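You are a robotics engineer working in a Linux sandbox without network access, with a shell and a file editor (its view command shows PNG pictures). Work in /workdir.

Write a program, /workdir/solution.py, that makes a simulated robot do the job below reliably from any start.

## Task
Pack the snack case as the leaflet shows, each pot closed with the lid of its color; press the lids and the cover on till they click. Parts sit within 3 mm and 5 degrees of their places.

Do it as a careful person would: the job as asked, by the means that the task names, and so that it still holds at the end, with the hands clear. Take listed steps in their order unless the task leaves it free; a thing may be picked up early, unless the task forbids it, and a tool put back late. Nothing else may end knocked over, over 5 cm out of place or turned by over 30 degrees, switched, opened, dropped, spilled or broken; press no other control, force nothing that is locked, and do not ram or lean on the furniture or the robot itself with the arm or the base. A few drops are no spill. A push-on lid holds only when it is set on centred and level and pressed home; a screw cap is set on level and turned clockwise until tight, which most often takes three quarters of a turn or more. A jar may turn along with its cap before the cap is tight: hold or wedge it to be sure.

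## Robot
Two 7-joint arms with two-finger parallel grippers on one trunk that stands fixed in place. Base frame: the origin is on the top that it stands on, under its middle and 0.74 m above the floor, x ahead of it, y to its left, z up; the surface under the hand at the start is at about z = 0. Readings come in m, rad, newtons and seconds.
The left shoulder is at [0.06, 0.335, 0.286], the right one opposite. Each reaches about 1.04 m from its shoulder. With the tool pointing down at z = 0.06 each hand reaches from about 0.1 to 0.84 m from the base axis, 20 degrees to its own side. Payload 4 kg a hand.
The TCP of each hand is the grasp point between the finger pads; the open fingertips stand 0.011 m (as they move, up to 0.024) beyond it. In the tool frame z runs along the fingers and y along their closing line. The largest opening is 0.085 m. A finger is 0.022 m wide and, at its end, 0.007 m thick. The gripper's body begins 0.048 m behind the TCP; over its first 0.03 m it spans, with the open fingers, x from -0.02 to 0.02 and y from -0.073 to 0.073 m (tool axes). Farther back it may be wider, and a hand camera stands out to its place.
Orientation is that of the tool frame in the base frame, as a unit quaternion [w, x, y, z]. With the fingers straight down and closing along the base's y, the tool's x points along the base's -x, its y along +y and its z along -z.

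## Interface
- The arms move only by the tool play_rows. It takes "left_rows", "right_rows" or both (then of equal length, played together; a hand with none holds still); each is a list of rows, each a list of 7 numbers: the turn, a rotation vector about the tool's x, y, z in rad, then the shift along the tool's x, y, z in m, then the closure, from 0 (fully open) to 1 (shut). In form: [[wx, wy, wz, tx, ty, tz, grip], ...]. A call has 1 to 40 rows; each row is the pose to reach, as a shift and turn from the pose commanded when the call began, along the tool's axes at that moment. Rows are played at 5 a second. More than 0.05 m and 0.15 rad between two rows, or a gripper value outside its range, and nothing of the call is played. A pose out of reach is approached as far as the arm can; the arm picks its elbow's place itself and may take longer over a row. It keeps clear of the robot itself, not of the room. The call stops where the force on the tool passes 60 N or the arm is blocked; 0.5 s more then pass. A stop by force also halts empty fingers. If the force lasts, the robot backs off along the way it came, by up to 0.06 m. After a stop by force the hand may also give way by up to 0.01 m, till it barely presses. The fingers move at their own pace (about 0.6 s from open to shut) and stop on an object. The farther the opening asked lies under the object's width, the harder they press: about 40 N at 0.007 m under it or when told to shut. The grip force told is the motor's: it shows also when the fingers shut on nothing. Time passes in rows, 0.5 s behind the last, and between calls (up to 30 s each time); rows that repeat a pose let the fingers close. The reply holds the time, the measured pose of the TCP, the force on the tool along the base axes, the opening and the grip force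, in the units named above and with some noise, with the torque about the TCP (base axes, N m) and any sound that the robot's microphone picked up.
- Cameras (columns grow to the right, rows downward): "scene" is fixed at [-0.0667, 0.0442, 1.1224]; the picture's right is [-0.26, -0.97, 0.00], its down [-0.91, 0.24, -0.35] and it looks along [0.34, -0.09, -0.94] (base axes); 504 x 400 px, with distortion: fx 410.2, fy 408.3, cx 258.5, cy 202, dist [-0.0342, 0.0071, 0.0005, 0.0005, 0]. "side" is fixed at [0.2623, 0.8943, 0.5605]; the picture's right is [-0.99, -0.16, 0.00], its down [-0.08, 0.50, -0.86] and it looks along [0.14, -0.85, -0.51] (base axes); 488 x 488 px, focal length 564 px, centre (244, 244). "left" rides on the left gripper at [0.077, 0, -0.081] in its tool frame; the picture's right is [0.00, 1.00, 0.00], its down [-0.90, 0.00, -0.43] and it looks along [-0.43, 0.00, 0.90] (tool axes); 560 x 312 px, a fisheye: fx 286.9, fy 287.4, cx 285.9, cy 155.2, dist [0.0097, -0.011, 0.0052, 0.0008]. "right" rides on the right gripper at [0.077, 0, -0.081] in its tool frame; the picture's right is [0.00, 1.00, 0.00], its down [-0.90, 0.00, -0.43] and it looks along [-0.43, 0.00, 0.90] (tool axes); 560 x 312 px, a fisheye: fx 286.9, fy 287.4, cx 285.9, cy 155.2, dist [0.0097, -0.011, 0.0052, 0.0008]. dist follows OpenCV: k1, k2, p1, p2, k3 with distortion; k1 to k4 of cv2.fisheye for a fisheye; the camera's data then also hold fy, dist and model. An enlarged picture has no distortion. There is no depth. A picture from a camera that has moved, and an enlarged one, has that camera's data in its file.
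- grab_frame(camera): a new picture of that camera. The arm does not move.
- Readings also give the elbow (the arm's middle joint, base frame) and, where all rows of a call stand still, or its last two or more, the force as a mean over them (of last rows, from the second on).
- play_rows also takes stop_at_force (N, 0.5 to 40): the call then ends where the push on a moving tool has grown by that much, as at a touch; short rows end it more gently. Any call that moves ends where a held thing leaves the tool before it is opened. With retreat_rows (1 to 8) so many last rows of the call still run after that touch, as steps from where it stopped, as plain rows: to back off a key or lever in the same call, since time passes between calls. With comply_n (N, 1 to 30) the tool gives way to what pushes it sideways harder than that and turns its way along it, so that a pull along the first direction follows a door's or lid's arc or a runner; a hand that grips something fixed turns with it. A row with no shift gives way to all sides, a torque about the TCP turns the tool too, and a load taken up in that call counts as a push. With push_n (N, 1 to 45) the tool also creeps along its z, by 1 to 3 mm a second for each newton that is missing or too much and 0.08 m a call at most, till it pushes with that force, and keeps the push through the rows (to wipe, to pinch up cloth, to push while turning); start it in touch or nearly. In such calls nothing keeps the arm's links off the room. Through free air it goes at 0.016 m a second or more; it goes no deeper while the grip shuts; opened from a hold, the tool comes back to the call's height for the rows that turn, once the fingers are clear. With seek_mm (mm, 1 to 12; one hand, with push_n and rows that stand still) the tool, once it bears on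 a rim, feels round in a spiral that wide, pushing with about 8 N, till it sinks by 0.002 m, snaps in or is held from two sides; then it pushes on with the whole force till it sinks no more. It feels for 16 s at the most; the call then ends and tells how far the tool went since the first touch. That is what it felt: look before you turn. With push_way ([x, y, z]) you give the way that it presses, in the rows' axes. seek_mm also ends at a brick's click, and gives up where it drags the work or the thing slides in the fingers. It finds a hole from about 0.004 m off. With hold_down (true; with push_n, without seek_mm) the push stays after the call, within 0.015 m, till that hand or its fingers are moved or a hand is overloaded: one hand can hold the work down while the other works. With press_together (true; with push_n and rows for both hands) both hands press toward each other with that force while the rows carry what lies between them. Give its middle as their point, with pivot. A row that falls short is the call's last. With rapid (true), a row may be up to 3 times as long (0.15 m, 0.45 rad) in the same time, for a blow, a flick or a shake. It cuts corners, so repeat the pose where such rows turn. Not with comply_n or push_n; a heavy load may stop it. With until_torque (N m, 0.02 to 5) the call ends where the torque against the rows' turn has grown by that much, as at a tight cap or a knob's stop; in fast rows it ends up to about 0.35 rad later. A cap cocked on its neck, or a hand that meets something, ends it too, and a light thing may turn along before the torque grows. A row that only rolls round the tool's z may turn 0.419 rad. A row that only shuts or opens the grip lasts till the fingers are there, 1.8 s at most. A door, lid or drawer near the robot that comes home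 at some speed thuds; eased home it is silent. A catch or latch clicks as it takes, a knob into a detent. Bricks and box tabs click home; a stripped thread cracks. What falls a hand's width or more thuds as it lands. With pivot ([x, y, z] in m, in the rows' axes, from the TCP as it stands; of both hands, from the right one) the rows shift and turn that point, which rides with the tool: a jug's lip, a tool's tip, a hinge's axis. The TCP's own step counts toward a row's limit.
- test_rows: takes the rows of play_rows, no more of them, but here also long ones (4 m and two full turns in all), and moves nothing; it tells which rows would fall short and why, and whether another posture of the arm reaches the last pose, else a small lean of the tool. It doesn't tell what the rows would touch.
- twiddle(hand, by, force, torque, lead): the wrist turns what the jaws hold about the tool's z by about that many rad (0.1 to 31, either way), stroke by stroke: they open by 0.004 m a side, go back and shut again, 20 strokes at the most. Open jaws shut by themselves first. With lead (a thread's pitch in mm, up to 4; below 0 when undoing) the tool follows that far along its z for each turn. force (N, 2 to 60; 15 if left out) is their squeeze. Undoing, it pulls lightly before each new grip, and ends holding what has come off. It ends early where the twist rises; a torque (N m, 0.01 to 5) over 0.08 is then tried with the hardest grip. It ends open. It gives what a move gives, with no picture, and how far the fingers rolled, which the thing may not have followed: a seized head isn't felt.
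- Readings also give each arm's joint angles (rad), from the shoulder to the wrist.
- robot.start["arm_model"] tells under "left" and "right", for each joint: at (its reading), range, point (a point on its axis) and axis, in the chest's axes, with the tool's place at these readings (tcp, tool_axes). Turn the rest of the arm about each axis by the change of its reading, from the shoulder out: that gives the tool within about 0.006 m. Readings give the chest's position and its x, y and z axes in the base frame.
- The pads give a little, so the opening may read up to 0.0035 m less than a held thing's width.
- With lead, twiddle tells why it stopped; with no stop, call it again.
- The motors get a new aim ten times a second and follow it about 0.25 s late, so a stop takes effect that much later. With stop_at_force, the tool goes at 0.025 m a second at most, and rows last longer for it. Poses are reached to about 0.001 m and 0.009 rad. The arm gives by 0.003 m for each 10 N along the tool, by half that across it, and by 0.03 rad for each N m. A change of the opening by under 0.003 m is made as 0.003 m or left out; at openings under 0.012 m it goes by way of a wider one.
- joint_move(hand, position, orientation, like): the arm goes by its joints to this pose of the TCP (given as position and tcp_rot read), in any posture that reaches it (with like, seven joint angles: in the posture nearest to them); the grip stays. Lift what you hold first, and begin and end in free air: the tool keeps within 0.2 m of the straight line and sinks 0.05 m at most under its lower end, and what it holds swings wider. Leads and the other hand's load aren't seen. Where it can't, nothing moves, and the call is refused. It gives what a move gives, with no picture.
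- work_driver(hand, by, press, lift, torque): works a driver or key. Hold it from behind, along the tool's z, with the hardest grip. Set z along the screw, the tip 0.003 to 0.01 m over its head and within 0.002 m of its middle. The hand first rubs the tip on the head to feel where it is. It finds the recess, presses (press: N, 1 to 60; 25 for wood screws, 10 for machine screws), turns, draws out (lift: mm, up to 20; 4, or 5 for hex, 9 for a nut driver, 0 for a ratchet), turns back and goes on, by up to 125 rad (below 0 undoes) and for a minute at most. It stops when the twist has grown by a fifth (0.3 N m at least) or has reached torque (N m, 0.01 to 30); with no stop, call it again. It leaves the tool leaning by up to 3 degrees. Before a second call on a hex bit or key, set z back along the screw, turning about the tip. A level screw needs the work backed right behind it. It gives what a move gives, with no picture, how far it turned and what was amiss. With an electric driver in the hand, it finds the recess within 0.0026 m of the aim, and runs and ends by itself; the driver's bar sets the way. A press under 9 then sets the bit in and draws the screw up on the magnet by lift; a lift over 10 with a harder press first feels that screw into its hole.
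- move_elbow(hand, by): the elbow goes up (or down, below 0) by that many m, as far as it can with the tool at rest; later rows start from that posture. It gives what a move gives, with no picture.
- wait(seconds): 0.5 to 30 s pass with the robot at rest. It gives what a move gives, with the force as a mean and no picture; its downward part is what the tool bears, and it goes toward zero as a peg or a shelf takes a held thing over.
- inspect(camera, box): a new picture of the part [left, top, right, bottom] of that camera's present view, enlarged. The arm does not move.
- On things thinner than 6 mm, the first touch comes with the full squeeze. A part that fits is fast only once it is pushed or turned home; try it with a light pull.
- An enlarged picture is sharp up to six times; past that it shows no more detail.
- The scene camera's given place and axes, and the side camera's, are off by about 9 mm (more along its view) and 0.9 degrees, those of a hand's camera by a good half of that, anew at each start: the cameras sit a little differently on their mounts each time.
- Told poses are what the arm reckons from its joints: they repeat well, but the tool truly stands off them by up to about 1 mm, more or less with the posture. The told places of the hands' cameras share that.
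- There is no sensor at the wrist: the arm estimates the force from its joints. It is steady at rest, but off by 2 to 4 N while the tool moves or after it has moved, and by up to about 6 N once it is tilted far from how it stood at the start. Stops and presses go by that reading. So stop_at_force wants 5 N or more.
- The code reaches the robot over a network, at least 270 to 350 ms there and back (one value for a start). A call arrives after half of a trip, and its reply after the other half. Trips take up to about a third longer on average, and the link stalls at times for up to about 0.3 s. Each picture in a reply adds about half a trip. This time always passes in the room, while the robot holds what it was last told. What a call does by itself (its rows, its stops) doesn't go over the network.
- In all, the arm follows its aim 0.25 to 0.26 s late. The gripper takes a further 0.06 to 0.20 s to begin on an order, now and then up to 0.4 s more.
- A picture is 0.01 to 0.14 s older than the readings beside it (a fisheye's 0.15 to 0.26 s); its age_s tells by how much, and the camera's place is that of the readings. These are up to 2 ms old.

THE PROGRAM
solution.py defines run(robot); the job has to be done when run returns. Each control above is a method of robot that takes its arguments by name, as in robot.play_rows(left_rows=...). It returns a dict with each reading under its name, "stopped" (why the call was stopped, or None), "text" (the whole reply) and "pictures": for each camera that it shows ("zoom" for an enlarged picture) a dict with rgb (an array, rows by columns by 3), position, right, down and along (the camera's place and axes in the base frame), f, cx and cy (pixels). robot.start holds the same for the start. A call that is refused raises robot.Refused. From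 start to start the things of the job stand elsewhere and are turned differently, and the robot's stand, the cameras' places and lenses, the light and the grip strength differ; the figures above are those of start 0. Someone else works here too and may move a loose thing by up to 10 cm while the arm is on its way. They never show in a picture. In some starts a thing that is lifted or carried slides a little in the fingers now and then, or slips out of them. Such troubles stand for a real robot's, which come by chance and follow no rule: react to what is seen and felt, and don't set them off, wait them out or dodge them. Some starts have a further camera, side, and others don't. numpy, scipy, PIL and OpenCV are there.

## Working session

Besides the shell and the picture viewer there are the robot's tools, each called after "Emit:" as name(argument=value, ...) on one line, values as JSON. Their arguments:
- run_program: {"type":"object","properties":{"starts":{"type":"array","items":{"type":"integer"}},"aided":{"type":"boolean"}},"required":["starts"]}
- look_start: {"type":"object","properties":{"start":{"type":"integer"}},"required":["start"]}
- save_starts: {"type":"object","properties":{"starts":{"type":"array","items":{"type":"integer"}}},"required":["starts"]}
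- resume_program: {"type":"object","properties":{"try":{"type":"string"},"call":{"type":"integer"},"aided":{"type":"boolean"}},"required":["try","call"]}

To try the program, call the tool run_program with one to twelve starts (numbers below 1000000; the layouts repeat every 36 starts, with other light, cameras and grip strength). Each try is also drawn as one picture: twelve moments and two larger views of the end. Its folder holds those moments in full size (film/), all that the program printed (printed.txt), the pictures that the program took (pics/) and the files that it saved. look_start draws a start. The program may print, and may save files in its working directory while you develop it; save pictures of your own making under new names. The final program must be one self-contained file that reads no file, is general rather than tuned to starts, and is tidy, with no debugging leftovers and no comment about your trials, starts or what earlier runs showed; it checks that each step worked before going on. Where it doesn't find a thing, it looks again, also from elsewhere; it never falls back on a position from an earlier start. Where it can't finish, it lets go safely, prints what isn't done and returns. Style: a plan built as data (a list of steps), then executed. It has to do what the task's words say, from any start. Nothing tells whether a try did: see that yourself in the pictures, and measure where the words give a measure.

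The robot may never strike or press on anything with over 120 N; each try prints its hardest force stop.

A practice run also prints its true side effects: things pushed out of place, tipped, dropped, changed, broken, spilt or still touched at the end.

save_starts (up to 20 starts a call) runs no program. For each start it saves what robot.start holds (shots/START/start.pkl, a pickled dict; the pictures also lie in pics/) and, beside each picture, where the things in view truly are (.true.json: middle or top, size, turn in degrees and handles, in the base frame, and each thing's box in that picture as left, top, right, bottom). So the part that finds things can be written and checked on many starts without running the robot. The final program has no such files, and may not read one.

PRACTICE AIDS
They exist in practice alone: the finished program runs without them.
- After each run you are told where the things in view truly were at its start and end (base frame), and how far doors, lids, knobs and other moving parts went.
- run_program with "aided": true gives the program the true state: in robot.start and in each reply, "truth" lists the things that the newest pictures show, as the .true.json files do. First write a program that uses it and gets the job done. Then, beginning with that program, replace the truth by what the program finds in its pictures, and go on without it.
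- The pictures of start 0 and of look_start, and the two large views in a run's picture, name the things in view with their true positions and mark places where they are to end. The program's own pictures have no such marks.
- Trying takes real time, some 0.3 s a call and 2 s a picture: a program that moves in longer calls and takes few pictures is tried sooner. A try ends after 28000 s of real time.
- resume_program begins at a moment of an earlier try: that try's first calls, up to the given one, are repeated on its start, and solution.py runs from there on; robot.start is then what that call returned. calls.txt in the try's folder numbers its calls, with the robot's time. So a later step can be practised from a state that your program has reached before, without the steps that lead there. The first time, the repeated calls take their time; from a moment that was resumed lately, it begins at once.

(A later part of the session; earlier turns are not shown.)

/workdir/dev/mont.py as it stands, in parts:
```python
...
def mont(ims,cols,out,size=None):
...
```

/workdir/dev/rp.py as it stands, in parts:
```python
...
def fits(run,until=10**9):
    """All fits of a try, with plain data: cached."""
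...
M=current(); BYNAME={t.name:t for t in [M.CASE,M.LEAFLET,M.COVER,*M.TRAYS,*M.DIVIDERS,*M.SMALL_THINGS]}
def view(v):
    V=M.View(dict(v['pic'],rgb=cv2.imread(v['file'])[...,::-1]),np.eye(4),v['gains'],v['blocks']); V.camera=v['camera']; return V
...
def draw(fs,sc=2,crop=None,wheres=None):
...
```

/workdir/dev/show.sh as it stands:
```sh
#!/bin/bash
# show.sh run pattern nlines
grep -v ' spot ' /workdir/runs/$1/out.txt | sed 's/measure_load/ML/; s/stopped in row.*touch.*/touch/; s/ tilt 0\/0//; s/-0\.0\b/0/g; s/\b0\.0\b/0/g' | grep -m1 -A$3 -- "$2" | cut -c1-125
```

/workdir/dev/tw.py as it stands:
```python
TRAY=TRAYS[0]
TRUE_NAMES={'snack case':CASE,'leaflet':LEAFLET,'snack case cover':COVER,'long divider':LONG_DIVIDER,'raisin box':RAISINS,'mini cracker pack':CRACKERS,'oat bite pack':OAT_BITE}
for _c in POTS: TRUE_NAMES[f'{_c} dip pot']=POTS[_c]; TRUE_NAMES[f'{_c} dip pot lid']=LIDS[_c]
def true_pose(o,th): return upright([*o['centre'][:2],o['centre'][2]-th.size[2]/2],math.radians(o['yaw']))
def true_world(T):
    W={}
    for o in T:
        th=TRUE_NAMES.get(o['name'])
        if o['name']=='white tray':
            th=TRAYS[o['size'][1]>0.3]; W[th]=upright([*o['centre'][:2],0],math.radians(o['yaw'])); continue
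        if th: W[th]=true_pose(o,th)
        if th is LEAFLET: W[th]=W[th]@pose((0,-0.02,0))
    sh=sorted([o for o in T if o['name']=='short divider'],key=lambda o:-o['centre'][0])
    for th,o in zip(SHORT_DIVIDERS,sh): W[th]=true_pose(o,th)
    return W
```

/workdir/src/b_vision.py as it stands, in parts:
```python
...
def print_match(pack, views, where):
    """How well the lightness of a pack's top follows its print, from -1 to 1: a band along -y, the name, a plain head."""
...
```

Emit:
run_program(starts=[1,2,3,8,9,10,11,17,25,32,34,6], aided=true)

```text
start 1: the program ran to its end; ended at 414 s after 181 calls; force stops 0; side effects: none; picture: runs/027_start1/film.png
truly, at the start (base frame, m): snack case middle [0.361, -0.099, 0.028], turned -92.0 degrees; long divider middle [0.298, -0.404, 0.03], turned -90.0 degrees; short divider middle [0.258, -0.404, 0.03], turned -90.0 degrees; short divider middle [0.218, -0.403, 0.03], turned -90.0 degrees; red dip pot middle [0.36, 0.223, 0.023], turned -89.0 degrees; yellow dip pot middle [0.361, 0.138, 0.023], turned -89.0 degrees; blue dip pot middle [0.321, 0.299, 0.023], turned -6.0 degrees; raisin box middle [0.448, 0.194, 0.016], turned -113.0 degrees; mini cracker pack middle [0.449, 0.28, 0.02], turned 148.0 degrees; oat bite pack middle [0.171, 0.111, 0.01], turned 52.0 degrees; red dip pot lid middle [0.218, 0.032, 0.006], turned 153.0 degrees; yellow dip pot lid middle [0.269, 0.155, 0.011], turned 109.0 degrees; blue dip pot lid middle [0.225, -0.157, 0.006], turned -70.0 degrees; snack case cover middle [0.407, -0.404, 0.02], turned -90.0 degrees; white tray middle [0.343, -0.404, 0.012], turned -90.0 degrees; white tray middle [0.36, 0.223, 0.006], turned -89.0 degrees
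truly, at the end (base frame, m): snack case middle [0.362, -0.099, 0.028], turned -93.0 degrees; long divider middle [0.362, -0.1, 0.027], turned -93.0 degrees; short divider middle [0.364, -0.06, 0.027], turned 177.0 degrees; short divider middle [0.217, -0.403, 0.03], turned -90.0 degrees; red dip pot middle [0.36, 0.223, 0.023], turned -89.0 degrees; yellow dip pot middle [0.361, 0.138, 0.023], turned -89.0 degrees; blue dip pot middle [0.321, 0.299, 0.023], turned -6.0 degrees; raisin box middle [0.448, 0.194, 0.016], turned -113.0 degrees; mini cracker pack middle [0.449, 0.28, 0.02], turned 148.0 degrees; oat bite pack middle [0.171, 0.111, 0.01], turned 52.0 degrees; red dip pot lid middle [0.218, 0.032, 0.006], turned 153.0 degrees; yellow dip pot lid middle [0.269, 0.155, 0.011], turned 109.0 degrees; blue dip pot lid middle [0.225, -0.157, 0.006], turned -70.0 degrees; snack case cover middle [0.406, -0.404, 0.02], turned -90.0 degrees; white tray middle [0.342, -0.404, 0.012], turned -90.0 degrees
Stopped: the second short divider would not go into its place.
 real 512

start 2: the program ran to its end; ended at 1494 s after 716 calls; force stops 0; side effects: none; picture: runs/027_start2/film.png
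truly, at the start (base frame, m): snack case middle [0.355, -0.04, 0.028], turned -90.0 degrees; long divider middle [0.295, -0.346, 0.03], turned -96.0 degrees; short divider middle [0.255, -0.342, 0.03], turned -96.0 degrees; short divider middle [0.215, -0.338, 0.03], turned -96.0 degrees; red dip pot middle [0.331, 0.25, 0.023], turned -91.0 degrees; yellow dip pot middle [0.213, -0.019, 0.018], turned -82.0 degrees; blue dip pot middle [0.376, 0.333, 0.023], turned -132.0 degrees; raisin box middle [0.496, 0.022, 0.011], turned 81.0 degrees; mini cracker pack middle [0.503, 0.338, 0.015], turned -62.0 degrees; oat bite pack middle [0.603, 0.43, 0.01], turned -32.0 degrees; red dip pot lid middle [0.166, 0.271, 0.006], turned 122.0 degrees; yellow dip pot lid middle [0.41, 0.241, 0.011], turned 158.0 degrees; blue dip pot lid middle [0.22, 0.141, 0.011], turned 131.0 degrees; snack case cover middle [0.403, -0.357, 0.02], turned -96.0 degrees; leaflet middle [0.64, -0.062, 0.133], turned -89.0 degrees; white tray middle [0.331, 0.25, 0.006], turned -91.0 degrees
truly, at the end (base frame, m): snack case middle [0.355, -0.04, 0.028], turned -90.0 degrees; long divider middle [0.355, -0.041, 0.027], turned -90.0 degrees; short divider middle [0.356, -0.001, 0.027], turned -180.0 degrees; short divider middle [0.355, -0.081, 0.027], turned 180.0 degrees; red dip pot middle [0.395, 0.038, 0.024], turned -16.0 degrees; yellow dip pot middle [0.315, -0.041, 0.024], turned 68.0 degrees; blue dip pot middle [0.395, -0.122, 0.024], turned 78.0 degrees; raisin box middle [0.314, 0.04, 0.017], turned -90.0 degrees; mini cracker pack middle [0.396, -0.041, 0.021], turned -90.0 degrees; oat bite pack middle [0.314, -0.121, 0.016], turned -90.0 degrees; red dip pot lid middle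 [0.395, 0.038, 0.041], turned 62.0 degrees; yellow dip pot lid middle [0.315, -0.041, 0.041], turned -158.0 degrees; blue dip pot lid middle [0.395, -0.122, 0.041], turned 72.0 degrees; snack case cover middle [0.355, -0.04, 0.063], turned -90.0 degrees; white tray middle [0.339, -0.35, 0.012], turned -96.0 degrees
 real 1767

start 3: the program ran to its end; ended at 951 s after 502 calls; force stops 0; side effects: none; picture: runs/027_start3/film.png
truly, at the start (base frame, m): snack case middle [0.355, -0.04, 0.028], turned -90.0 degrees; long divider middle [0.303, -0.329, 0.03], turned -87.0 degrees; short divider middle [0.263, -0.332, 0.03], turned -87.0 degrees; short divider middle [0.223, -0.334, 0.03], turned -87.0 degrees; red dip pot middle [0.365, 0.25, 0.023], turned -88.0 degrees; yellow dip pot middle [0.102, 0.14, 0.018], turned 2.0 degrees; blue dip pot middle [0.362, 0.335, 0.023], turned -88.0 degrees; raisin box middle [0.48, 0.206, 0.016], turned 101.0 degrees; mini cracker pack middle [0.23, -0.004, 0.015], turned 96.0 degrees; oat bite pack middle [0.483, 0.438, 0.01], turned 158.0 degrees; red dip pot lid middle [0.336, 0.438, 0.006], turned 22.0 degrees; yellow dip pot lid middle [0.254, 0.356, 0.011], turned -136.0 degrees; blue dip pot lid middle [0.334, 0.174, 0.011], turned 127.0 degrees; snack case cover middle [0.411, -0.323, 0.02], turned -87.0 degrees; leaflet middle [0.641, -0.079, 0.133], turned -91.0 degrees; white tray middle [0.365, 0.25, 0.006], turned -88.0 degrees
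truly, at the end (base frame, m): snack case middle [0.356, -0.04, 0.028], turned -90.0 degrees; long divider middle [0.356, -0.04, 0.027], turned -90.0 degrees; short divider middle [0.356, 0.0, 0.027], turned 0.0 degrees; short divider middle [0.356, -0.081, 0.027], turned -180.0 degrees; red dip pot middle [0.396, 0.04, 0.024], turned 167.0 degrees; yellow dip pot middle [0.316, -0.041, 0.024], turned -43.0 degrees; blue dip pot middle [0.396, -0.12, 0.024], turned 120.0 degrees; raisin box middle [0.314, 0.04, 0.017], turned -90.0 degrees; mini cracker pack middle [0.397, -0.039, 0.021], turned -90.0 degrees; oat bite pack middle [0.315, -0.12, 0.016], turned -90.0 degrees; red dip pot lid middle [0.396, 0.04, 0.041], turned 84.0 degrees; yellow dip pot lid middle [0.316, -0.041, 0.041], turned 16.0 degrees; blue dip pot lid middle [0.396, -0.12, 0.041], turned 173.0 degrees; snack case cover middle [0.356, -0.04, 0.063], turned -90.0 degrees; white tray middle [0.348, -0.327, 0.012], turned -87.0 degrees
 real 1209

start 8: the program ran to its end; ended at 469 s after 290 calls; force stops 0; side effects: none; picture: runs/027_start8/film.png
truly, at the start (base frame, m): snack case middle [0.324, -0.007, 0.028], turned -96.0 degrees; long divider middle [0.248, -0.306, 0.03], turned -96.0 degrees; short divider middle [0.208, -0.302, 0.03], turned -96.0 degrees; short divider middle [0.169, -0.298, 0.03], turned -96.0 degrees; red dip pot middle [0.295, 0.305, 0.023], turned -90.0 degrees; yellow dip pot middle [0.123, -0.053, 0.018], turned -63.0 degrees; blue dip pot middle [0.206, 0.346, 0.023], turned 36.0 degrees; raisin box middle [0.498, 0.325, 0.011], turned -72.0 degrees; mini cracker pack middle [-0.048, 0.108, 0.015], turned -164.0 degrees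; oat bite pack middle [0.576, 0.268, 0.01], turned -115.0 degrees; red dip pot lid middle [0.49, 0.433, 0.006], turned -72.0 degrees; yellow dip pot lid middle [0.164, 0.091, 0.006], turned 152.0 degrees; blue dip pot lid middle [0.199, 0.249, 0.011], turned -97.0 degrees; snack case cover middle [0.357, -0.318, 0.02], turned -96.0 degrees; leaflet middle [0.593, -0.018, 0.133], turned -89.0 degrees; white tray middle [0.295, 0.305, 0.006], turned -90.0 degrees
truly, at the end (base frame, m): snack case middle [0.324, -0.007, 0.028], turned -96.0 degrees; long divider middle [0.323, -0.007, 0.027], turned -96.0 degrees; short divider middle [0.328, 0.033, 0.027], turned -6.0 degrees; short divider middle [0.319, -0.047, 0.027], turned -6.0 degrees; red dip pot middle [0.295, 0.305, 0.023], turned -90.0 degrees; yellow dip pot middle [0.388, 0.212, 0.025], turned 36.0 degrees; blue dip pot middle [0.355, -0.091, 0.024], turned -165.0 degrees; raisin box middle [0.498, 0.325, 0.011], turned -72.0 degrees; mini cracker pack middle [-0.048, 0.108, 0.015], turned -164.0 degrees; oat bite pack middle [0.576, 0.268, 0.01], turned -115.0 degrees; red dip pot lid middle [0.49, 0.433, 0.006], turned -72.0 degrees; yellow dip pot lid middle [0.164, 0.091, 0.006], turned 152.0 degrees; blue dip pot lid middle [0.199, 0.249, 0.011], turned -97.0 degrees; snack case cover middle [0.357, -0.318, 0.02], turned -96.0 degrees; white tray middle [0.293, -0.311, 0.012], turned -96.0 degrees
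Stopped: the yellow pot would not go into its place.
 real 642

start 9: the program ran to its end; ended at 631 s after 332 calls; force stops 0; side effects: none; picture: runs/027_start9/film.png
truly, at the start (base frame, m): snack case middle [0.343, 0.011, 0.028], turned -90.0 degrees; long divider middle [0.308, -0.29, 0.03], turned -87.0 degrees; short divider middle [0.268, -0.292, 0.03], turned -87.0 degrees; short divider middle [0.228, -0.294, 0.03], turned -87.0 degrees; red dip pot middle [0.345, 0.305, 0.023], turned -90.0 degrees; yellow dip pot middle [0.376, 0.398, 0.023], turned -170.0 degrees; blue dip pot middle [0.502, 0.504, 0.018], turned -146.0 degrees; raisin box middle [0.181, 0.083, 0.011], turned -19.0 degrees; mini cracker pack middle [0.132, 0.179, 0.015], turned 82.0 degrees; oat bite pack middle [0.374, 0.502, 0.01], turned -53.0 degrees; red dip pot lid middle [0.541, 0.393, 0.006], turned 77.0 degrees; yellow dip pot lid middle [0.26, 0.305, 0.011], turned 90.0 degrees; blue dip pot lid middle [0.169, 0.293, 0.006], turned 53.0 degrees; snack case cover middle [0.417, -0.284, 0.02], turned -87.0 degrees; leaflet middle [0.64, 0.012, 0.133], turned -90.0 degrees; white tray middle [0.345, 0.305, 0.006], turned -90.0 degrees
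truly, at the end (base frame, m): snack case middle [0.343, 0.011, 0.028], turned -90.0 degrees; long divider middle [0.343, 0.011, 0.027], turned -90.0 degrees; short divider middle [0.342, 0.051, 0.027], turned 0.0 degrees; short divider middle [0.342, -0.029, 0.027], turned 0.0 degrees; red dip pot middle [0.381, 0.091, 0.024], turned -46.0 degrees; yellow dip pot middle [0.302, 0.009, 0.024], turned 84.0 degrees; blue dip pot middle [0.381, -0.071, 0.024], turned 169.0 degrees; raisin box middle [0.181, 0.083, 0.011], turned -19.0 degrees; mini cracker pack middle [0.132, 0.179, 0.015], turned 82.0 degrees; oat bite pack middle [0.374, 0.502, 0.01], turned -53.0 degrees; red dip pot lid middle [0.381, 0.091, 0.041], turned 122.0 degrees; yellow dip pot lid middle [0.302, 0.009, 0.041], turned 60.0 degrees; blue dip pot lid middle [0.381, -0.071, 0.041], turned -7.0 degrees; snack case cover middle [0.418, -0.284, 0.02], turned -86.0 degrees; white tray middle [0.354, -0.288, 0.012], turned -86.0 degrees
Stopped: the oat bite pack would not go into its place.
 real 916

start 10: the program ran to its end; ended at 912 s after 698 calls; force stops 0; side effects: none; picture: runs/027_start10/film.png
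truly, at the start (base frame, m): snack case middle [0.361, -0.093, 0.028], turned -85.0 degrees; long divider middle [0.293, -0.385, 0.03], turned -89.0 degrees; short divider middle [0.253, -0.386, 0.03], turned -89.0 degrees; short divider middle [0.213, -0.387, 0.03], turned -89.0 degrees; red dip pot middle [0.345, 0.205, 0.023], turned -90.0 degrees; yellow dip pot middle [0.131, 0.145, 0.018], turned 129.0 degrees; blue dip pot middle [0.321, 0.282, 0.023], turned 162.0 degrees; raisin box middle [0.432, 0.287, 0.016], turned 176.0 degrees; mini cracker pack middle [0.295, 0.42, 0.015], turned -165.0 degrees; oat bite pack middle [0.201, -0.073, 0.01], turned 137.0 degrees; red dip pot lid middle [0.612, 0.288, 0.006], turned -25.0 degrees; yellow dip pot lid middle [0.137, 0.052, 0.006], turned 68.0 degrees; blue dip pot lid middle [0.234, 0.241, 0.011], turned 139.0 degrees; snack case cover middle [0.402, -0.383, 0.02], turned -89.0 degrees; leaflet middle [0.634, -0.056, 0.133], turned -92.0 degrees; white tray middle [0.345, 0.205, 0.006], turned -90.0 degrees
truly, at the end (base frame, m): snack case middle [0.359, -0.09, 0.028], turned -84.0 degrees; long divider middle [0.293, -0.385, 0.03], turned -89.0 degrees; short divider middle [0.279, 0.14, 0.026], turned 60.0 degrees; short divider middle [0.355, -0.054, 0.027], turned -84.0 degrees; red dip pot middle [0.345, 0.205, 0.023], turned -90.0 degrees; yellow dip pot middle [0.131, 0.145, 0.018], turned 129.0 degrees; blue dip pot middle [0.321, 0.282, 0.023], turned 162.0 degrees; raisin box middle [0.432, 0.287, 0.016], turned 176.0 degrees; mini cracker pack middle [0.295, 0.42, 0.015], turned -165.0 degrees; oat bite pack middle [0.201, -0.073, 0.01], turned 137.0 degrees; red dip pot lid middle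 [0.612, 0.288, 0.006], turned -25.0 degrees; yellow dip pot lid middle [0.137, 0.052, 0.006], turned 68.0 degrees; blue dip pot lid middle [0.234, 0.241, 0.011], turned 139.0 degrees; snack case cover middle [0.402, -0.383, 0.02], turned -89.0 degrees; white tray middle [0.338, -0.384, 0.012], turned -89.0 degrees
Stopped: the first short divider would not go into its place.
 real 1421

start 11: the program ran to its end; ended at 761 s after 416 calls; force stops 0; side effects: none; picture: runs/027_start11/film.png
truly, at the start (base frame, m): snack case middle [0.331, -0.046, 0.028], turned -100.0 degrees; long divider middle [0.315, -0.358, 0.03], turned -89.0 degrees; short divider middle [0.275, -0.358, 0.03], turned -89.0 degrees; short divider middle [0.235, -0.359, 0.03], turned -89.0 degrees; red dip pot middle [0.345, 0.255, 0.023], turned -90.0 degrees; yellow dip pot middle [0.162, -0.112, 0.018], turned 142.0 degrees; blue dip pot middle [0.251, 0.255, 0.023], turned 92.0 degrees; raisin box middle [0.145, 0.244, 0.011], turned 57.0 degrees; mini cracker pack middle [0.305, 0.169, 0.02], turned 14.0 degrees; oat bite pack middle [0.247, 0.458, 0.01], turned -46.0 degrees; red dip pot lid middle [0.178, 0.016, 0.006], turned -96.0 degrees; yellow dip pot lid middle [0.578, 0.326, 0.006], turned -25.0 degrees; blue dip pot lid middle [0.264, 0.351, 0.011], turned -67.0 degrees; snack case cover middle [0.424, -0.355, 0.02], turned -89.0 degrees; leaflet middle [0.636, -0.024, 0.133], turned -90.0 degrees; white tray middle [0.345, 0.255, 0.006], turned -90.0 degrees
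truly, at the end (base frame, m): snack case middle [0.33, -0.047, 0.028], turned -101.0 degrees; long divider middle [0.33, -0.047, 0.027], turned -101.0 degrees; short divider middle [0.337, -0.007, 0.027], turned -11.0 degrees; short divider middle [0.322, -0.086, 0.027], turned -11.0 degrees; red dip pot middle [0.384, 0.025, 0.024], turned -56.0 degrees; yellow dip pot middle [0.291, -0.039, 0.024], turned 102.0 degrees; blue dip pot middle [0.354, -0.135, 0.024], turned 37.0 degrees; raisin box middle [0.306, 0.04, 0.017], turned -101.0 degrees; mini cracker pack middle [0.37, -0.054, 0.021], turned -100.0 degrees; oat bite pack middle [0.276, -0.119, 0.016], turned -101.0 degrees; red dip pot lid middle [0.384, 0.025, 0.041], turned -62.0 degrees; yellow dip pot lid middle [0.291, -0.039, 0.041], turned 10.0 degrees; blue dip pot lid middle [0.354, -0.135, 0.041], turned -47.0 degrees; snack case cover middle [0.33, -0.047, 0.063], turned -100.0 degrees; white tray middle [0.36, -0.356, 0.012], turned -89.0 degrees
 real 922

start 17: the program ran to its end; ended at 863 s after 489 calls; force stops 0; side effects: none; picture: runs/027_start17/film.png
truly, at the start (base frame, m): snack case middle [0.317, -0.042, 0.028], turned -101.0 degrees; long divider middle [0.261, -0.347, 0.03], turned -90.0 degrees; short divider middle [0.221, -0.347, 0.03], turned -90.0 degrees; short divider middle [0.181, -0.347, 0.03], turned -90.0 degrees; red dip pot middle [0.295, 0.255, 0.023], turned -90.0 degrees; yellow dip pot middle [0.21, 0.236, 0.023], turned -108.0 degrees; blue dip pot middle [0.106, 0.243, 0.018], turned -37.0 degrees; raisin box middle [0.211, 0.358, 0.016], turned -67.0 degrees; mini cracker pack middle [0.513, 0.396, 0.015], turned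 -87.0 degrees; oat bite pack middle [0.407, 0.315, 0.015], turned 70.0 degrees; red dip pot lid middle [0.232, 0.444, 0.006], turned 111.0 degrees; yellow dip pot lid middle [0.094, 0.015, 0.006], turned 131.0 degrees; blue dip pot lid middle [0.073, 0.15, 0.006], turned -18.0 degrees; snack case cover middle [0.37, -0.347, 0.02], turned -90.0 degrees; leaflet middle [0.58, -0.022, 0.133], turned -89.0 degrees; white tray middle [0.306, -0.347, 0.012], turned -90.0 degrees
truly, at the end (base frame, m): snack case middle [0.317, -0.042, 0.028], turned -101.0 degrees; long divider middle [0.316, -0.042, 0.027], turned -101.0 degrees; short divider middle [0.308, -0.081, 0.027], turned 169.0 degrees; short divider middle [0.324, -0.002, 0.027], turned 169.0 degrees; red dip pot middle [0.371, 0.03, 0.024], turned 34.0 degrees; yellow dip pot middle [0.277, -0.035, 0.024], turned 137.0 degrees; blue dip pot middle [0.34, -0.128, 0.024], turned 116.0 degrees; raisin box middle [0.292, 0.044, 0.017], turned -101.0 degrees; mini cracker pack middle [0.358, -0.048, 0.021], turned -101.0 degrees; oat bite pack middle [0.26, -0.113, 0.016], turned -101.0 degrees; red dip pot lid middle [0.371, 0.03, 0.041], turned 70.0 degrees; yellow dip pot lid middle [0.277, -0.035, 0.041], turned -30.0 degrees; blue dip pot lid middle [0.34, -0.128, 0.041], turned 16.0 degrees; snack case cover middle [0.317, -0.042, 0.063], turned -101.0 degrees; white tray middle [0.306, -0.347, 0.012], turned -90.0 degrees
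 real 1030

start 25: the program ran to its end; ended at 895 s after 707 calls; force stops 0; side effects: none; picture: runs/027_start25/film.png
truly, at the start (base frame, m): snack case middle [0.366, -0.104, 0.028], turned -85.0 degrees; long divider middle [0.298, -0.403, 0.03], turned -86.0 degrees; short divider middle [0.258, -0.406, 0.03], turned -86.0 degrees; short divider middle [0.218, -0.408, 0.03], turned -86.0 degrees; red dip pot middle [0.345, 0.205, 0.023], turned -90.0 degrees; yellow dip pot middle [0.127, 0.148, 0.018], turned 123.0 degrees; blue dip pot middle [0.44, 0.195, 0.023], turned 34.0 degrees; raisin box middle [0.2, -0.15, 0.011], turned 120.0 degrees; mini cracker pack middle [0.058, 0.22, 0.015], turned -94.0 degrees; oat bite pack middle [0.319, 0.293, 0.015], turned -155.0 degrees; red dip pot lid middle [0.32, 0.426, 0.006], turned -160.0 degrees; yellow dip pot lid middle [0.194, -0.01, 0.006], turned 154.0 degrees; blue dip pot lid middle [0.597, 0.251, 0.006], turned -23.0 degrees; snack case cover middle [0.407, -0.396, 0.02], turned -86.0 degrees; white tray middle [0.345, 0.205, 0.006], turned -90.0 degrees; leaflet middle [0.641, -0.086, 0.133], turned -91.0 degrees
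truly, at the end (base frame, m): snack case middle [0.366, -0.091, 0.028], turned -87.0 degrees; long divider middle [0.298, -0.403, 0.03], turned -86.0 degrees; short divider middle [0.28, 0.14, 0.026], turned 30.0 degrees; short divider middle [0.365, -0.059, 0.027], turned -85.0 degrees; red dip pot middle [0.345, 0.205, 0.023], turned -90.0 degrees; yellow dip pot middle [0.127, 0.148, 0.018], turned 123.0 degrees; blue dip pot middle [0.44, 0.195, 0.023], turned 34.0 degrees; raisin box middle [0.2, -0.15, 0.011], turned 120.0 degrees; mini cracker pack middle [0.058, 0.22, 0.015], turned -94.0 degrees; oat bite pack middle [0.319, 0.293, 0.015], turned -155.0 degrees; red dip pot lid middle [0.32, 0.426, 0.006], turned -160.0 degrees; yellow dip pot lid middle [0.194, -0.01, 0.006], turned 154.0 degrees; blue dip pot lid middle [0.597, 0.251, 0.006], turned -23.0 degrees; snack case cover middle [0.407, -0.396, 0.02], turned -86.0 degrees; white tray middle [0.343, -0.4, 0.012], turned -86.0 degrees
Stopped: the first short divider would not go into its place.
 real 1405

start 32: the program ran to its end; ended at 500 s after 233 calls; force stops 0; side effects: none; picture: runs/027_start32/film.png
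truly, at the start (base frame, m): snack case middle [0.328, -0.096, 0.028], turned -91.0 degrees; long divider middle [0.305, -0.403, 0.03], turned -95.0 degrees; short divider middle [0.265, -0.4, 0.03], turned -95.0 degrees; short divider middle [0.225, -0.396, 0.03], turned -95.0 degrees; red dip pot middle [0.345, 0.205, 0.023], turned -90.0 degrees; yellow dip pot middle [0.345, 0.12, 0.023], turned -90.0 degrees; blue dip pot middle [0.096, 0.033, 0.018], turned -167.0 degrees; raisin box middle [0.504, 0.062, 0.011], turned -97.0 degrees; mini cracker pack middle [0.356, 0.406, 0.015], turned -33.0 degrees; oat bite pack middle [0.271, 0.118, 0.015], turned 136.0 degrees; red dip pot lid middle [0.567, 0.182, 0.006], turned -44.0 degrees; yellow dip pot lid middle [0.418, 0.105, 0.011], turned -136.0 degrees; blue dip pot lid middle [0.079, 0.225, 0.006], turned -78.0 degrees; snack case cover middle [0.413, -0.412, 0.02], turned -95.0 degrees; white tray middle [0.345, 0.205, 0.006], turned -90.0 degrees; leaflet middle [0.635, -0.09, 0.133], turned -90.0 degrees
truly, at the end (base frame, m): snack case middle [0.327, -0.096, 0.028], turned -91.0 degrees; long divider middle [0.327, -0.096, 0.027], turned 89.0 degrees; short divider middle [0.328, -0.056, 0.027], turned -2.0 degrees; short divider middle [0.326, -0.137, 0.027], turned -1.0 degrees; red dip pot middle [0.359, -0.219, 0.074], turned -107.0 degrees; yellow dip pot middle [0.288, -0.095, 0.024], turned -107.0 degrees; blue dip pot middle [0.365, -0.178, 0.024], turned -64.0 degrees; raisin box middle [0.504, 0.062, 0.011], turned -97.0 degrees; mini cracker pack middle [0.356, 0.406, 0.015], turned -33.0 degrees; oat bite pack middle [0.271, 0.118, 0.015], turned 136.0 degrees; red dip pot lid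 middle [0.567, 0.182, 0.006], turned -44.0 degrees; yellow dip pot lid middle [0.418, 0.105, 0.011], turned -136.0 degrees; blue dip pot lid middle [0.079, 0.225, 0.006], turned -78.0 degrees; snack case cover middle [0.414, -0.412, 0.02], turned -95.0 degrees; white tray middle [0.35, -0.407, 0.012], turned -95.0 degrees
Stopped: the red pot would not go into its place.
 real 627

start 34: the program ran to its end; ended at 816 s after 446 calls; force stops 0; side effects: none; picture: runs/027_start34/film.png
truly, at the start (base frame, m): snack case middle [0.372, 0.117, 0.028], turned -96.0 degrees; long divider middle [0.299, -0.208, 0.03], turned -83.0 degrees; short divider middle [0.259, -0.212, 0.03], turned -83.0 degrees; short divider middle [0.219, -0.217, 0.03], turned -83.0 degrees; red dip pot middle [0.345, 0.405, 0.023], turned -90.0 degrees; yellow dip pot middle [0.532, 0.576, 0.018], turned 158.0 degrees; blue dip pot middle [0.421, 0.37, 0.023], turned -115.0 degrees; raisin box middle [0.228, 0.373, 0.016], turned 90.0 degrees; mini cracker pack middle [0.314, 0.302, 0.02], turned 79.0 degrees; oat bite pack middle [0.388, 0.295, 0.015], turned -154.0 degrees; red dip pot lid middle [0.265, 0.616, 0.006], turned 47.0 degrees; yellow dip pot lid middle [0.144, 0.454, 0.006], turned 91.0 degrees; blue dip pot lid middle [0.148, 0.243, 0.006], turned 177.0 degrees; snack case cover middle [0.407, -0.195, 0.02], turned -83.0 degrees; white tray middle [0.343, -0.202, 0.012], turned -83.0 degrees; leaflet middle [0.639, 0.124, 0.133], turned -92.0 degrees
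truly, at the end (base frame, m): snack case middle [0.373, 0.117, 0.028], turned -96.0 degrees; long divider middle [0.373, 0.117, 0.027], turned -96.0 degrees; short divider middle [0.368, 0.078, 0.027], turned -6.0 degrees; short divider middle [0.377, 0.157, 0.027], turned -6.0 degrees; red dip pot middle [0.42, 0.193, 0.024], turned 54.0 degrees; yellow dip pot middle [0.332, 0.122, 0.024], turned 122.0 degrees; blue dip pot middle [0.404, 0.033, 0.024], turned -27.0 degrees; raisin box middle [0.34, 0.201, 0.017], turned -96.0 degrees; mini cracker pack middle [0.412, 0.112, 0.021], turned -96.0 degrees; oat bite pack middle [0.322, 0.042, 0.016], turned -96.0 degrees; red dip pot lid middle [0.42, 0.193, 0.041], turned -95.0 degrees; yellow dip pot lid middle [0.332, 0.122, 0.041], turned -20.0 degrees; blue dip pot lid middle [0.404, 0.033, 0.041], turned -144.0 degrees; snack case cover middle [0.373, 0.117, 0.063], turned -96.0 degrees; white tray middle [0.345, 0.405, 0.006], turned -90.0 degrees; white tray middle [0.344, -0.202, 0.012], turned -83.0 degrees
 real 996

start 6: the program ran to its end; ended at 790 s after 407 calls; force stops 0; side effects: none; picture: runs/027_start6/film.png
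truly, at the start (base frame, m): snack case middle [0.348, -0.017, 0.028], turned -91.0 degrees; long divider middle [0.306, -0.305, 0.03], turned -88.0 degrees; short divider middle [0.266, -0.306, 0.03], turned -88.0 degrees; short divider middle [0.226, -0.307, 0.03], turned -88.0 degrees; red dip pot middle [0.346, 0.303, 0.023], turned -90.0 degrees; yellow dip pot middle [0.145, 0.231, 0.018], turned 178.0 degrees; blue dip pot middle [0.345, 0.388, 0.023], turned -90.0 degrees; raisin box middle [0.573, 0.292, 0.011], turned 112.0 degrees; mini cracker pack middle [0.068, 0.223, 0.015], turned 70.0 degrees; oat bite pack middle [0.46, 0.517, 0.01], turned -137.0 degrees; red dip pot lid middle [0.141, 0.427, 0.006], turned 2.0 degrees; yellow dip pot lid middle [0.445, 0.379, 0.011], turned -33.0 degrees; blue dip pot lid middle [0.147, -0.095, 0.006], turned -53.0 degrees; snack case cover middle [0.415, -0.302, 0.02], turned -88.0 degrees; white tray middle [0.346, 0.303, 0.006], turned -90.0 degrees; leaflet middle [0.635, 0.01, 0.133], turned -90.0 degrees
truly, at the end (base frame, m): snack case middle [0.348, -0.017, 0.028], turned -91.0 degrees; long divider middle [0.347, -0.018, 0.027], turned -91.0 degrees; short divider middle [0.349, 0.022, 0.027], turned 179.0 degrees; short divider middle [0.347, -0.057, 0.027], turned 178.0 degrees; red dip pot middle [0.389, 0.063, 0.024], turned -61.0 degrees; yellow dip pot middle [0.306, -0.016, 0.024], turned 146.0 degrees; blue dip pot middle [0.386, -0.098, 0.024], turned 88.0 degrees; raisin box middle [0.31, 0.064, 0.017], turned -91.0 degrees; mini cracker pack middle [0.389, -0.018, 0.021], turned -91.0 degrees; oat bite pack middle [0.304, -0.097, 0.016], turned -91.0 degrees; red dip pot lid middle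 [0.389, 0.063, 0.041], turned -180.0 degrees; yellow dip pot lid middle [0.306, -0.016, 0.041], turned -126.0 degrees; blue dip pot lid middle [0.386, -0.098, 0.041], turned 110.0 degrees; snack case cover middle [0.348, -0.017, 0.063], turned -91.0 degrees; white tray middle [0.351, -0.304, 0.012], turned -89.0 degrees
 real 944
```

```bash
cd /workdir; for s in 1 9; do echo "#### $s"; grep -v ' spot \|aim_camera' runs/027_start$s/out.txt | tail -32 | cut -c1-140; done
```

```text
#### 1
second short divider: the left arm has no clear way
[175] 395s !! regroup di82/54 di82/54
second short divider: the left arm has no clear way
[175] 395s !! regroup di82/54 di82/54
second short divider: the left arm has no clear way
[175] 395s !! regroup di82/54 di82/54
second short divider: the left arm has no clear way
[175] 395s !! regroup di82/54 di82/54
second short divider: the left arm has no clear way
[175] 395s !! regroup di82/54 di82/54
second short divider: the left arm has no clear way
[175] 395s !! regroup di82/54 di82/54
second short divider: the left arm has no clear way
[175] 395s !! regroup di82/54 di82/54
second short divider: the left arm has no clear way
[175] 395s !! regroup di82/54 di82/54
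Stopped: the second short divider would not go into its place.
[175] 395s == end
[175] 395s !! regroup di82/54 di82/54
[175] 395s !! set_aside
   [176] stopped in row 24 (left hand): touch; the commanded pose now l
Not done: the second short divider is not in its place.
Not done: the blue pot is not in its place.
Not done: the yellow pot is not in its place.
Not done: the red pot is not in its place.
Not done: the blue lid is not in its place.
Not done: the yellow lid is not in its place.
Not done: the red lid is not in its place.
Not done: the oat bite pack is not in its place.
Not done: the cracker pack is not in its place.
Not done: the raisin box is not in its place.
Not done: the cover is not in its place.
#### 9
[326] 612s !! set_aside
oat bite pack: there is no room to set it down
[326] 612s !! regroup 
[326] 612s !! hand_over left tilt 1.57
  [326] hand_over holder left 
[326] 612s !! set_aside
oat bite pack: there is no room to set it down
[326] 612s !! regroup 
[326] 612s !! hand_over left tilt 1.57
  [326] hand_over holder left 
[326] 612s !! set_aside
oat bite pack: there is no room to set it down
[326] 612s !! regroup 
[326] 612s !! hand_over left tilt 1.57
  [326] hand_over holder left 
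[326] 612s !! set_aside
oat bite pack: there is no room to set it down
[326] 612s !! regroup 
[326] 612s !! hand_over left tilt 1.57
  [326] hand_over holder left 
[326] 612s !! set_aside
oat bite pack: there is no room to set it down
[326] 612s !! regroup 
Stopped: the oat bite pack would not go into its place.
[326] 612s == end
[326] 612s !! regroup 
[326] 612s !! set_aside
   [327] stopped in row 26 (left hand): touch; the commanded pose now l
Not done: the oat bite pack is not in its place.
Not done: the cracker pack is not in its place.
Not done: the raisin box is not in its place.
Not done: the cover is not in its place.
```

```bash
cd /workdir; for s in 8 32; do echo "#### $s"; grep -v ' spot ' runs/027_start$s/out.txt | tail -48 | cut -c1-140 | uniq -c | cut -c5-; done
```

```text
#### 8
  1 yellow pot: it does not show in the fingers
  1 [222] 396s !! regroup ca51/337 ca51/337 po0/0 po0/0
  1   [226] aim_camera False right [ 0.36 -0.14  0.3 ] [ 2.09 -0.4 ] 
  1   [228] aim_camera True right [ 0.36 -0.14  0.3 ] [ 2.1 -0.4] 
  1 yellow pot: it does not show in the fingers
  1 [229] 402s !! regroup ca51/337 ca51/337 po0/0 po0/0
  1   [233] aim_camera False right [ 0.36 -0.14  0.3 ] [ 2.1 -0.4] 
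  1   [235] aim_camera True right [ 0.36 -0.14  0.3 ] [ 2.09 -0.4 ] 
  1 yellow pot: it does not show in the fingers
  1 [236] 408s !! regroup ca51/331 ca51/331 po0/0 po0/0
  1   [240] aim_camera False right [ 0.36 -0.14  0.3 ] [ 2.09 -0.4 ] 
  1   [242] aim_camera True right [ 0.36 -0.14  0.3 ] [ 2.09 -0.4 ] 
  1 yellow pot: it does not show in the fingers
  1 [243] 414s !! regroup ca51/331 ca51/332 po0/0 po0/0
  1   [247] aim_camera False right [ 0.36 -0.14  0.3 ] [ 2.09 -0.4 ] 
  1   [249] aim_camera True right [ 0.36 -0.14  0.3 ] [ 2.09 -0.4 ] 
  1 yellow pot: it does not show in the fingers
  1 [250] 420s !! regroup ca51/337 ca51/337 po0/0 po0/0
  1   [254] aim_camera False right [ 0.36 -0.14  0.3 ] [ 2.09 -0.4 ] 
  1   [256] aim_camera True right [ 0.36 -0.14  0.3 ] [ 2.09 -0.4 ] 
  1 yellow pot: it does not show in the fingers
  1 [257] 427s !! regroup ca51/338 ca51/338 po0/0 po0/0
  1   [261] aim_camera False right [ 0.36 -0.14  0.3 ] [ 2.09 -0.4 ] 
  1   [263] aim_camera True right [ 0.36 -0.14  0.3 ] [ 2.09 -0.4 ] 
  1 yellow pot: it does not show in the fingers
  1 [264] 433s !! regroup ca50/334 ca50/334 po0/0 po0/0
  1   [268] aim_camera False right [ 0.36 -0.14  0.3 ] [ 2.09 -0.4 ] 
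  1   [270] aim_camera True right [ 0.36 -0.14  0.3 ] [ 2.09 -0.4 ] 
  1 yellow pot: it does not show in the fingers
  1 [271] 439s !! regroup ca51/330 ca51/330 po0/0 po0/0
  1   [275] aim_camera False right [ 0.36 -0.14  0.3 ] [ 2.09 -0.4 ] 
  1   [277] aim_camera True right [ 0.36 -0.14  0.3 ] [ 2.1 -0.4] 
  1 yellow pot: it does not show in the fingers
  1 [278] 446s !! regroup ca50/335 ca50/335 po0/0 po0/0
  1 Stopped: the yellow pot would not go into its place.
  1 [279] 447s == end
  1 [279] 447s !! regroup ca50/335 ca50/335 po0/0 po0/0
  1 [279] 447s !! set_aside
  1    [281] stopped in row 25 (left hand): the held thing left the tool; the commanded pose is now the measured 
  1 Not done: the yellow pot is not in its place.
  1 Not done: the red pot is not in its place.
  1 Not done: the blue lid is not in its place.
  1 Not done: the yellow lid is not in its place.
  1 Not done: the red lid is not in its place.
  1 Not done: the oat bite pack is not in its place.
  1 Not done: the cracker pack is not in its place.
  1 Not done: the raisin box is not in its place.
  1 Not done: the cover is not in its place.
#### 32
  1   [221] pass_load True widths 0.0538 0.041 po30/149
  1   [223] hand_over holder right po30/149
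  1 [223] 476s !! set_aside
  1 red pot: there is no room to set it down
  1 [223] 476s !! regroup po30/149
  1 [223] 476s !! set_aside
  1 red pot: there is no room to set it down
  1 [223] 476s !! regroup po30/149
  1 [223] 476s !! set_aside
  1 red pot: there is no room to set it down
  1 [223] 476s !! regroup po30/149
  1 [223] 476s !! set_aside
  1 red pot: there is no room to set it down
  1 [223] 476s !! regroup po30/149
  1 [223] 476s !! set_aside
  1 red pot: there is no room to set it down
  1 [223] 476s !! regroup po30/149
  1 [223] 476s !! set_aside
  1 red pot: there is no room to set it down
  1 [223] 476s !! regroup po30/149
  1 [223] 476s !! set_aside
  1 red pot: there is no room to set it down
  1 [223] 476s !! regroup po30/149
  1 [223] 476s !! set_aside
  1 red pot: there is no room to set it down
  1 [223] 476s !! regroup po30/149
  1 [223] 476s !! set_aside
  1 red pot: there is no room to set it down
  1 [223] 476s !! regroup po30/149
  1 [223] 476s !! set_aside
  1 red pot: there is no room to set it down
  1 [223] 476s !! regroup po30/149
  1 [223] 476s !! set_aside
  1 red pot: there is no room to set it down
  1 [223] 476s !! regroup po30/149
  1 Stopped: the red pot would not go into its place.
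  1 [223] 476s == end
  1 [223] 476s !! regroup po30/149
  1 [223] 476s !! set_aside
  1    [225] stopped in row 7 (right hand): touch; the commanded pose now l
  1 Not done: the red pot is not in its place.
  1 Not done: the blue lid is not in its place.
  1 Not done: the yellow lid is not in its place.
  1 Not done: the red lid is not in its place.
  1 Not done: the oat bite pack is not in its place.
  1 Not done: the cracker pack is not in its place.
  1 Not done: the raisin box is not in its place.
  1 Not done: the cover is not in its place.
```

```bash
cd /workdir; dev/show.sh 027_start32 '== red pot' 22; echo; dev/show.sh 027_start1 '== second' 10; echo;  dev/show.sh 027_start8 '== yellow pot' 12; echo; dev/show.sh 027_start9 '== oat' 16; echo; grep -m12 ' spot ' runs/027_start10/out.txt | cut -c1-100 | head -5;  dev/show.sh 027_start10 '== long' 14;  grep -m12 ' spot ' runs/027_start25/out.txt | cut -c1-100 | head -5
```

```text
[180] 361s == red pot
  [185] approach right [2.09 0.09] [ 1. -2. 35.] 
  [186] measure e(0.4,-1.0,0,0) po34/96 po33/96
red pot: the red pot is not where it was
[188] 386s !! regroup po2/99 po2/97
  [194] aim_camera True left [0.34 0.19 0.14] [ 1.05 -0.15] 
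  [197] aim_camera True left [0.34 0.2  0.14] [-1.83  0.05] 
  [200] aim_camera True left [0.36 0.2  0.14] [ 2.62 -0.15] 
  [201] examine !! red pot True [0.394 0.285 0.043] e(0.5,0.4,2.1,0) tilt 170/0 
  [203] approach left [ 1.4 -0. ] [-1. -3.  2.] 
  [204] measure !!e(1.0,2.1,2.1,0) tilt 170/0 po26/48 po34/48
  [206] measure e(1.5,0,2.1,0) tilt 170/0 po41/55 po42/55
[208] 433s !! hand_over left tilt 0.18
  [221] pass_load True widths 0.0538 0.041 po30/149
  [223] hand_over holder right po30/149
[223] 476s !! set_aside
red pot: there is no room to set it down
[223] 476s !! regroup po30/149
[223] 476s !! set_aside
red pot: there is no room to set it down
[223] 476s !! regroup po30/149
[223] 476s !! set_aside
red pot: there is no room to set it down

[165] 374s == second short divider
  [170] approach left [1.58 0.18] [-24.   0.  44.] 
  [171] measure e(0.2,-0.2,0,-0.3) di62/70 di62/70
  [173] measure e(0.2,-0.2,0,-0.3) di82/54 di82/54
second short divider: the left arm has no clear way
[175] 395s !! regroup di82/54 di82/54
second short divider: the left arm has no clear way
[175] 395s !! regroup di82/54 di82/54
second short divider: the left arm has no clear way
[175] 395s !! regroup di82/54 di82/54
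second short divider: the left arm has no clear way

[185] 343s == yellow pot
  [190] approach left [ 1.83 -0.  ] [-0.  0. 34.] 
  [191] measure e(0.4,-0.1,0,0) po46/96 po46/96
  [193] measure e(0.6,-0.4,0,0) po31/105 po31/105
  [198] aim_camera False right [ 0.27 -0.57  0.25] [ 1.57 -0.  ] 
  [200] aim_camera True right [ 0.36 -0.14  0.3 ] [ 2.09 -0.4 ] 
yellow pot: it does not show in the fingers
[201] 377s !! regroup ca51/334 ca51/334 po0/0 po0/0
  [205] aim_camera False right [ 0.36 -0.14  0.3 ] [ 2.09 -0.4 ] 
  [207] aim_camera True right [ 0.36 -0.14  0.3 ] [ 2.09 -0.4 ] 
yellow pot: it does not show in the fingers
[208] 383s !! regroup ca51/338 ca51/338 po0/0 po0/0
  [212] aim_camera False right [ 0.36 -0.14  0.3 ] [ 2.09 -0.4 ] 

[299] 523s == oat bite pack
  [301] approach left [ 1.62 -0.09] [ 0. -1. 24.] 
oat bite pack: the oat bite pack is not where it was
[302] 530s !! regroup pa18/94 pa20/94
  [308] aim_camera True right [ 0.31 -0.13  0.14] [2.62 0.05] 
  [311] aim_camera True right [ 0.32 -0.14  0.14] [-1.31  0.04] 
  [314] aim_camera True right [ 0.32 -0.13  0.14] [0.   0.05] 
  [315] examine !! oat bite pack True [ 0.292 -0.241  0.008] !!e(-82.7,-733.0,-2.3,56.8) tilt 94/0 
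  [320] approach left [-3.08  0.  ] [-0. 18.  9.] 
  [321] measure !!e(-81.9,-733.8,-2.3,56.5) tilt 94/0 pa34/67 pa34/67
  [323] measure !!e(-82.2,-734.1,-2.3,56.5) tilt 94/0 pa41/77 pa41/77
[325] 610s !! hand_over left tilt 1.57
  [325] hand_over holder left 
[325] 610s !! set_aside
oat bite pack: there is no room to set it down
[325] 610s !! regroup 
[326] 612s !! hand_over left tilt 1.57

  [12] spot snack case [ 0.361 -0.093  0.   ] ca47/140 ca46/140
  [51] spot long divider [ 0.214 -0.428  0.009] di60/97 di49/229
  [51] spot first short divider [ 0.253 -0.387  0.009] di56/234 di48/452
  [51] spot second short divider [ 0.292 -0.346  0.009] di48/452 di16/119
  [51] spot divider tray [ 0.339 -0.383  0.   ] tr50/332 tr12/123
[51] 91s == long divider
  [53] approach left [1.59 0.26] [-6.  0. 44.] 
  [54] measure !!e(-79.7,-43.0,0,0.3) di22/68 di22/68
  [56] measure !!e(-79.7,-43.0,0,0.3) di21/40 di21/40
  [62] aim_camera True right [ 0.48 -0.09  0.25] [ 3.14 -0.4 ] 
  [64] ML 2.2 88.3 !!e(69.7,293.3,84.8,3.8) ca84/59 ca83/59 di17/28 ca40/87 ca40/87 di23/138 di22/139
  [70] ML 0.6 56.6 !!e(67.8,292.1,53.3,4.1) ca84/55 ca84/55 di17/26 ca68/98 ca68/98 di22/128 di22/128
   [71] touch
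  [71] has_settled ok 1.5 0.6  
  [74] check stray 0 0 !!e(68.3,291.9,-3.0,4.0) ca53/123 ca53/123 di23/68
[74] 153s == first short divider
  [79] approach left [1.59 0.17] [-34.   0.  44.] 
  [80] measure e(-0.4,-0.7,0,0.2) di63/67 di63/67
  [82] measure e(-0.7,-0.7,0,0.2) di60/56 di60/56
  [88] aim_camera True right [ 0.39 -0.17  0.26] [ 1.83 -0.4 ] 
  [12] spot snack case [ 0.365 -0.111  0.   ] ca45/140 ca45/140
  [51] spot long divider [ 0.22  -0.449  0.009] di51/188 di45/226
  [51] spot first short divider [ 0.258 -0.405  0.009] di50/229 di46/450
  [51] spot second short divider [ 0.295 -0.364  0.009] di47/450 di39/378
  [51] spot divider tray [ 0.343 -0.398  0.   ] tr52/313 tr9/400
```

```bash
cd /workdir/dev; cat cache.py; tail -12 rp.py; grep ' spot ' ../runs/027_start9/out.txt | tail -4 | cut -c1-100; export OMP_NUM_THREADS=1; cat > e.py <<'EOF'
from rp import *
F=fits('027_start10',52)
for i,f in enumerate(F):
    if f['thing']=='long divider': print(i,round(f['score'],2),f['points'],1000*f['guess'][:3,3],1000*f['where'][:3,3],[os.path.basename(v['file'])[:8] for v in f['views']])
f=max([f for f in F if f['thing']=='long divider'],key=lambda f:f['score'])
mont([draw([dict(f,views=[v])],1) for v in f['views']],2,'view/m.png')
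EOF
python3 e.py; cat /tmp/a0.txt /tmp/a1.txt | grep -c . ; grep 'BAD\|NOT' /tmp/a0.txt /tmp/a1.txt
```

```text
from rp import *
for r in sys.argv[1:]: print(r,len(fits(r)),flush=True)
    V=view(fs[0]['views'][0]); im=cv2.resize((V.rgb[...,::-1]*255).astype(np.uint8),None,fx=sc,fy=sc,interpolation=cv2.INTER_CUBIC)
    for j,f in enumerate(fs):
        V=view(f['views'][0]); w0=wheres[j] if wheres else f['where']
        for th,w in [(BYNAME[f['thing']],w0)]+[(BYNAME[n],w0@p) for n,p in f['riders']]:
            P,t,o,c,_=M.outline(th,w,V.eye); seen=V.sees(P,f['blocks'])
            for uv,s,k in zip((V.project(P)+0.5)*sc-0.5,seen,c):
                if np.abs(uv).max()<3000 and s: cv2.circle(im,(int(uv[0]*16),int(uv[1]*16)),12,(0,255,0) if k else (255,0,255),-1,cv2.LINE_AA,4)
    if crop: im=im[crop[1]*sc:crop[3]*sc,crop[0]*sc:crop[2]*sc].copy()
    cv2.putText(im,f"{fs[0]['n']} "+' '.join(f"{f['score']:.2f}" for f in fs),(4,14),0,0.5,(0,0,255),1); return im
def true(f,th=None):
    th=th or BYNAME[f['thing']]; c=[o for o in f['truth'] if M.TRUE_NAMES.get(o['name']) is th or (o['name']=='short divider' and th in M.SHORT_DIVIDERS)]
    return min((M.true_pose(o,th) for o in c),key=lambda p:M.distance(p,f['where'])) if c else None
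  [51] spot red lid [0.54  0.393 0.   ] li32/170 li12/175
  [51] spot oat bite pack [ 0.315 -0.129  0.   ] pa47/95 pa32/67
  [51] spot cracker pack [0.131 0.179 0.   ] pa34/321 pa32/315
  [51] spot raisin box [0.181 0.084 0.   ] pa47/394 pa47/394
10 0.6 97 [ 215. -405.    9.] [ 214.5 -427.9    9. ] ['041_righ']
11 0.17 430 [ 255. -355.    9.] [ 252.2 -346.1    9. ] ['051_righ', '022_left', '041_righ', '037_righ']
12 0.49 229 [ 295. -380.    9.] [ 293.6 -385.3    9. ] ['041_righ', '037_righ']
46
/tmp/a1.txt:0.1 yellow pot NOT FOUND ['0.29/249', '0.20/142', '0.29/249']
/tmp/a1.txt:0.5 oat bite 22 31 e1 ['0.38/264', '0.27/218', '0.29/237', '0.39/264'] 138s BAD
/tmp/a1.txt:11.7 cover 5 12 e1 ['0.58/190'] 5s BAD
```

View /workdir/dev/view/m.png

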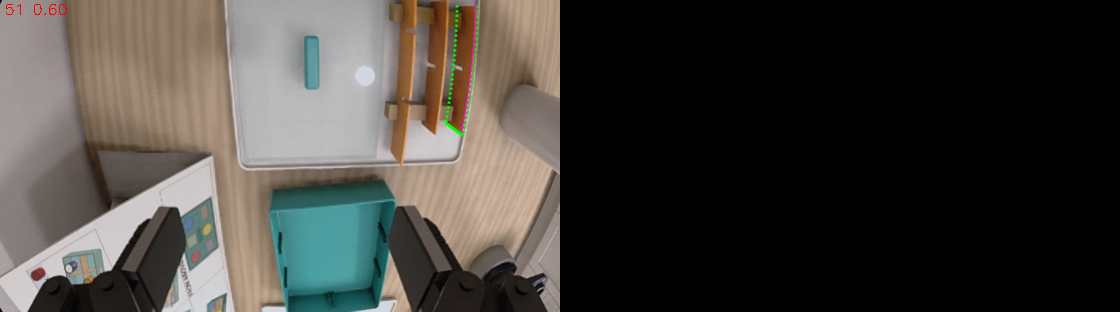

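```bash
cd /workdir/dev; export OMP_NUM_THREADS=1; cat > e.py <<'EOF'
from rp import *
F=fits('027_start9',324)
G=[f for f in F if f['thing']=='oat bite pack' and f['n']<60]
for i in range(0,len(G),6):
    f=max(G[i:i+6],key=lambda f:f['score']); print(round(f['score'],2),f['points'],1000*f['guess'][:3,3],1000*f['where'][:3,3],[os.path.basename(v['file'])[:8] for v in f['views']],round(M.print_match(M.OAT_BITE,[view(v) for v in f['views']],f['where']),2))
f=max(G,key=lambda f:f['score']); h=[f for f in F if f['thing']=='oat bite pack' and f['n']==321][-1]
L=sorted(glob.glob('/workdir/runs/027_start9/pics/*left.png'))
mont([draw([dict(f,views=[f['views'][0]])],1),draw([h],1),cv2.imread(L[1]),cv2.imread(L[2])],2,'view/m.png')
EOF
python3 e.py
```

```text
0.18 138 [ 700. -220.    0.] [ 692.2 -199.4    0. ] ['044_righ', '041_righ'] 0.7
0.32 67 [370. 515.   0.] [371.  505.8   0. ] ['007_left'] 0.84
0.17 283 [  75. -385.    0.] [  64.6 -371.9    0. ] ['041_righ', '037_righ', '022_left'] 0.43
0.47 95 [ 320. -125.    0.] [ 315.  -129.2    0. ] ['059_righ', '029_left', '022_left', '051_righ'] -0.18
0.0 0 [-115. -490.    0.] [-115. -490.    0.] [] 0
0.0 0 [-145. -490.    0.] [-145. -490.    0.] [] 0
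```

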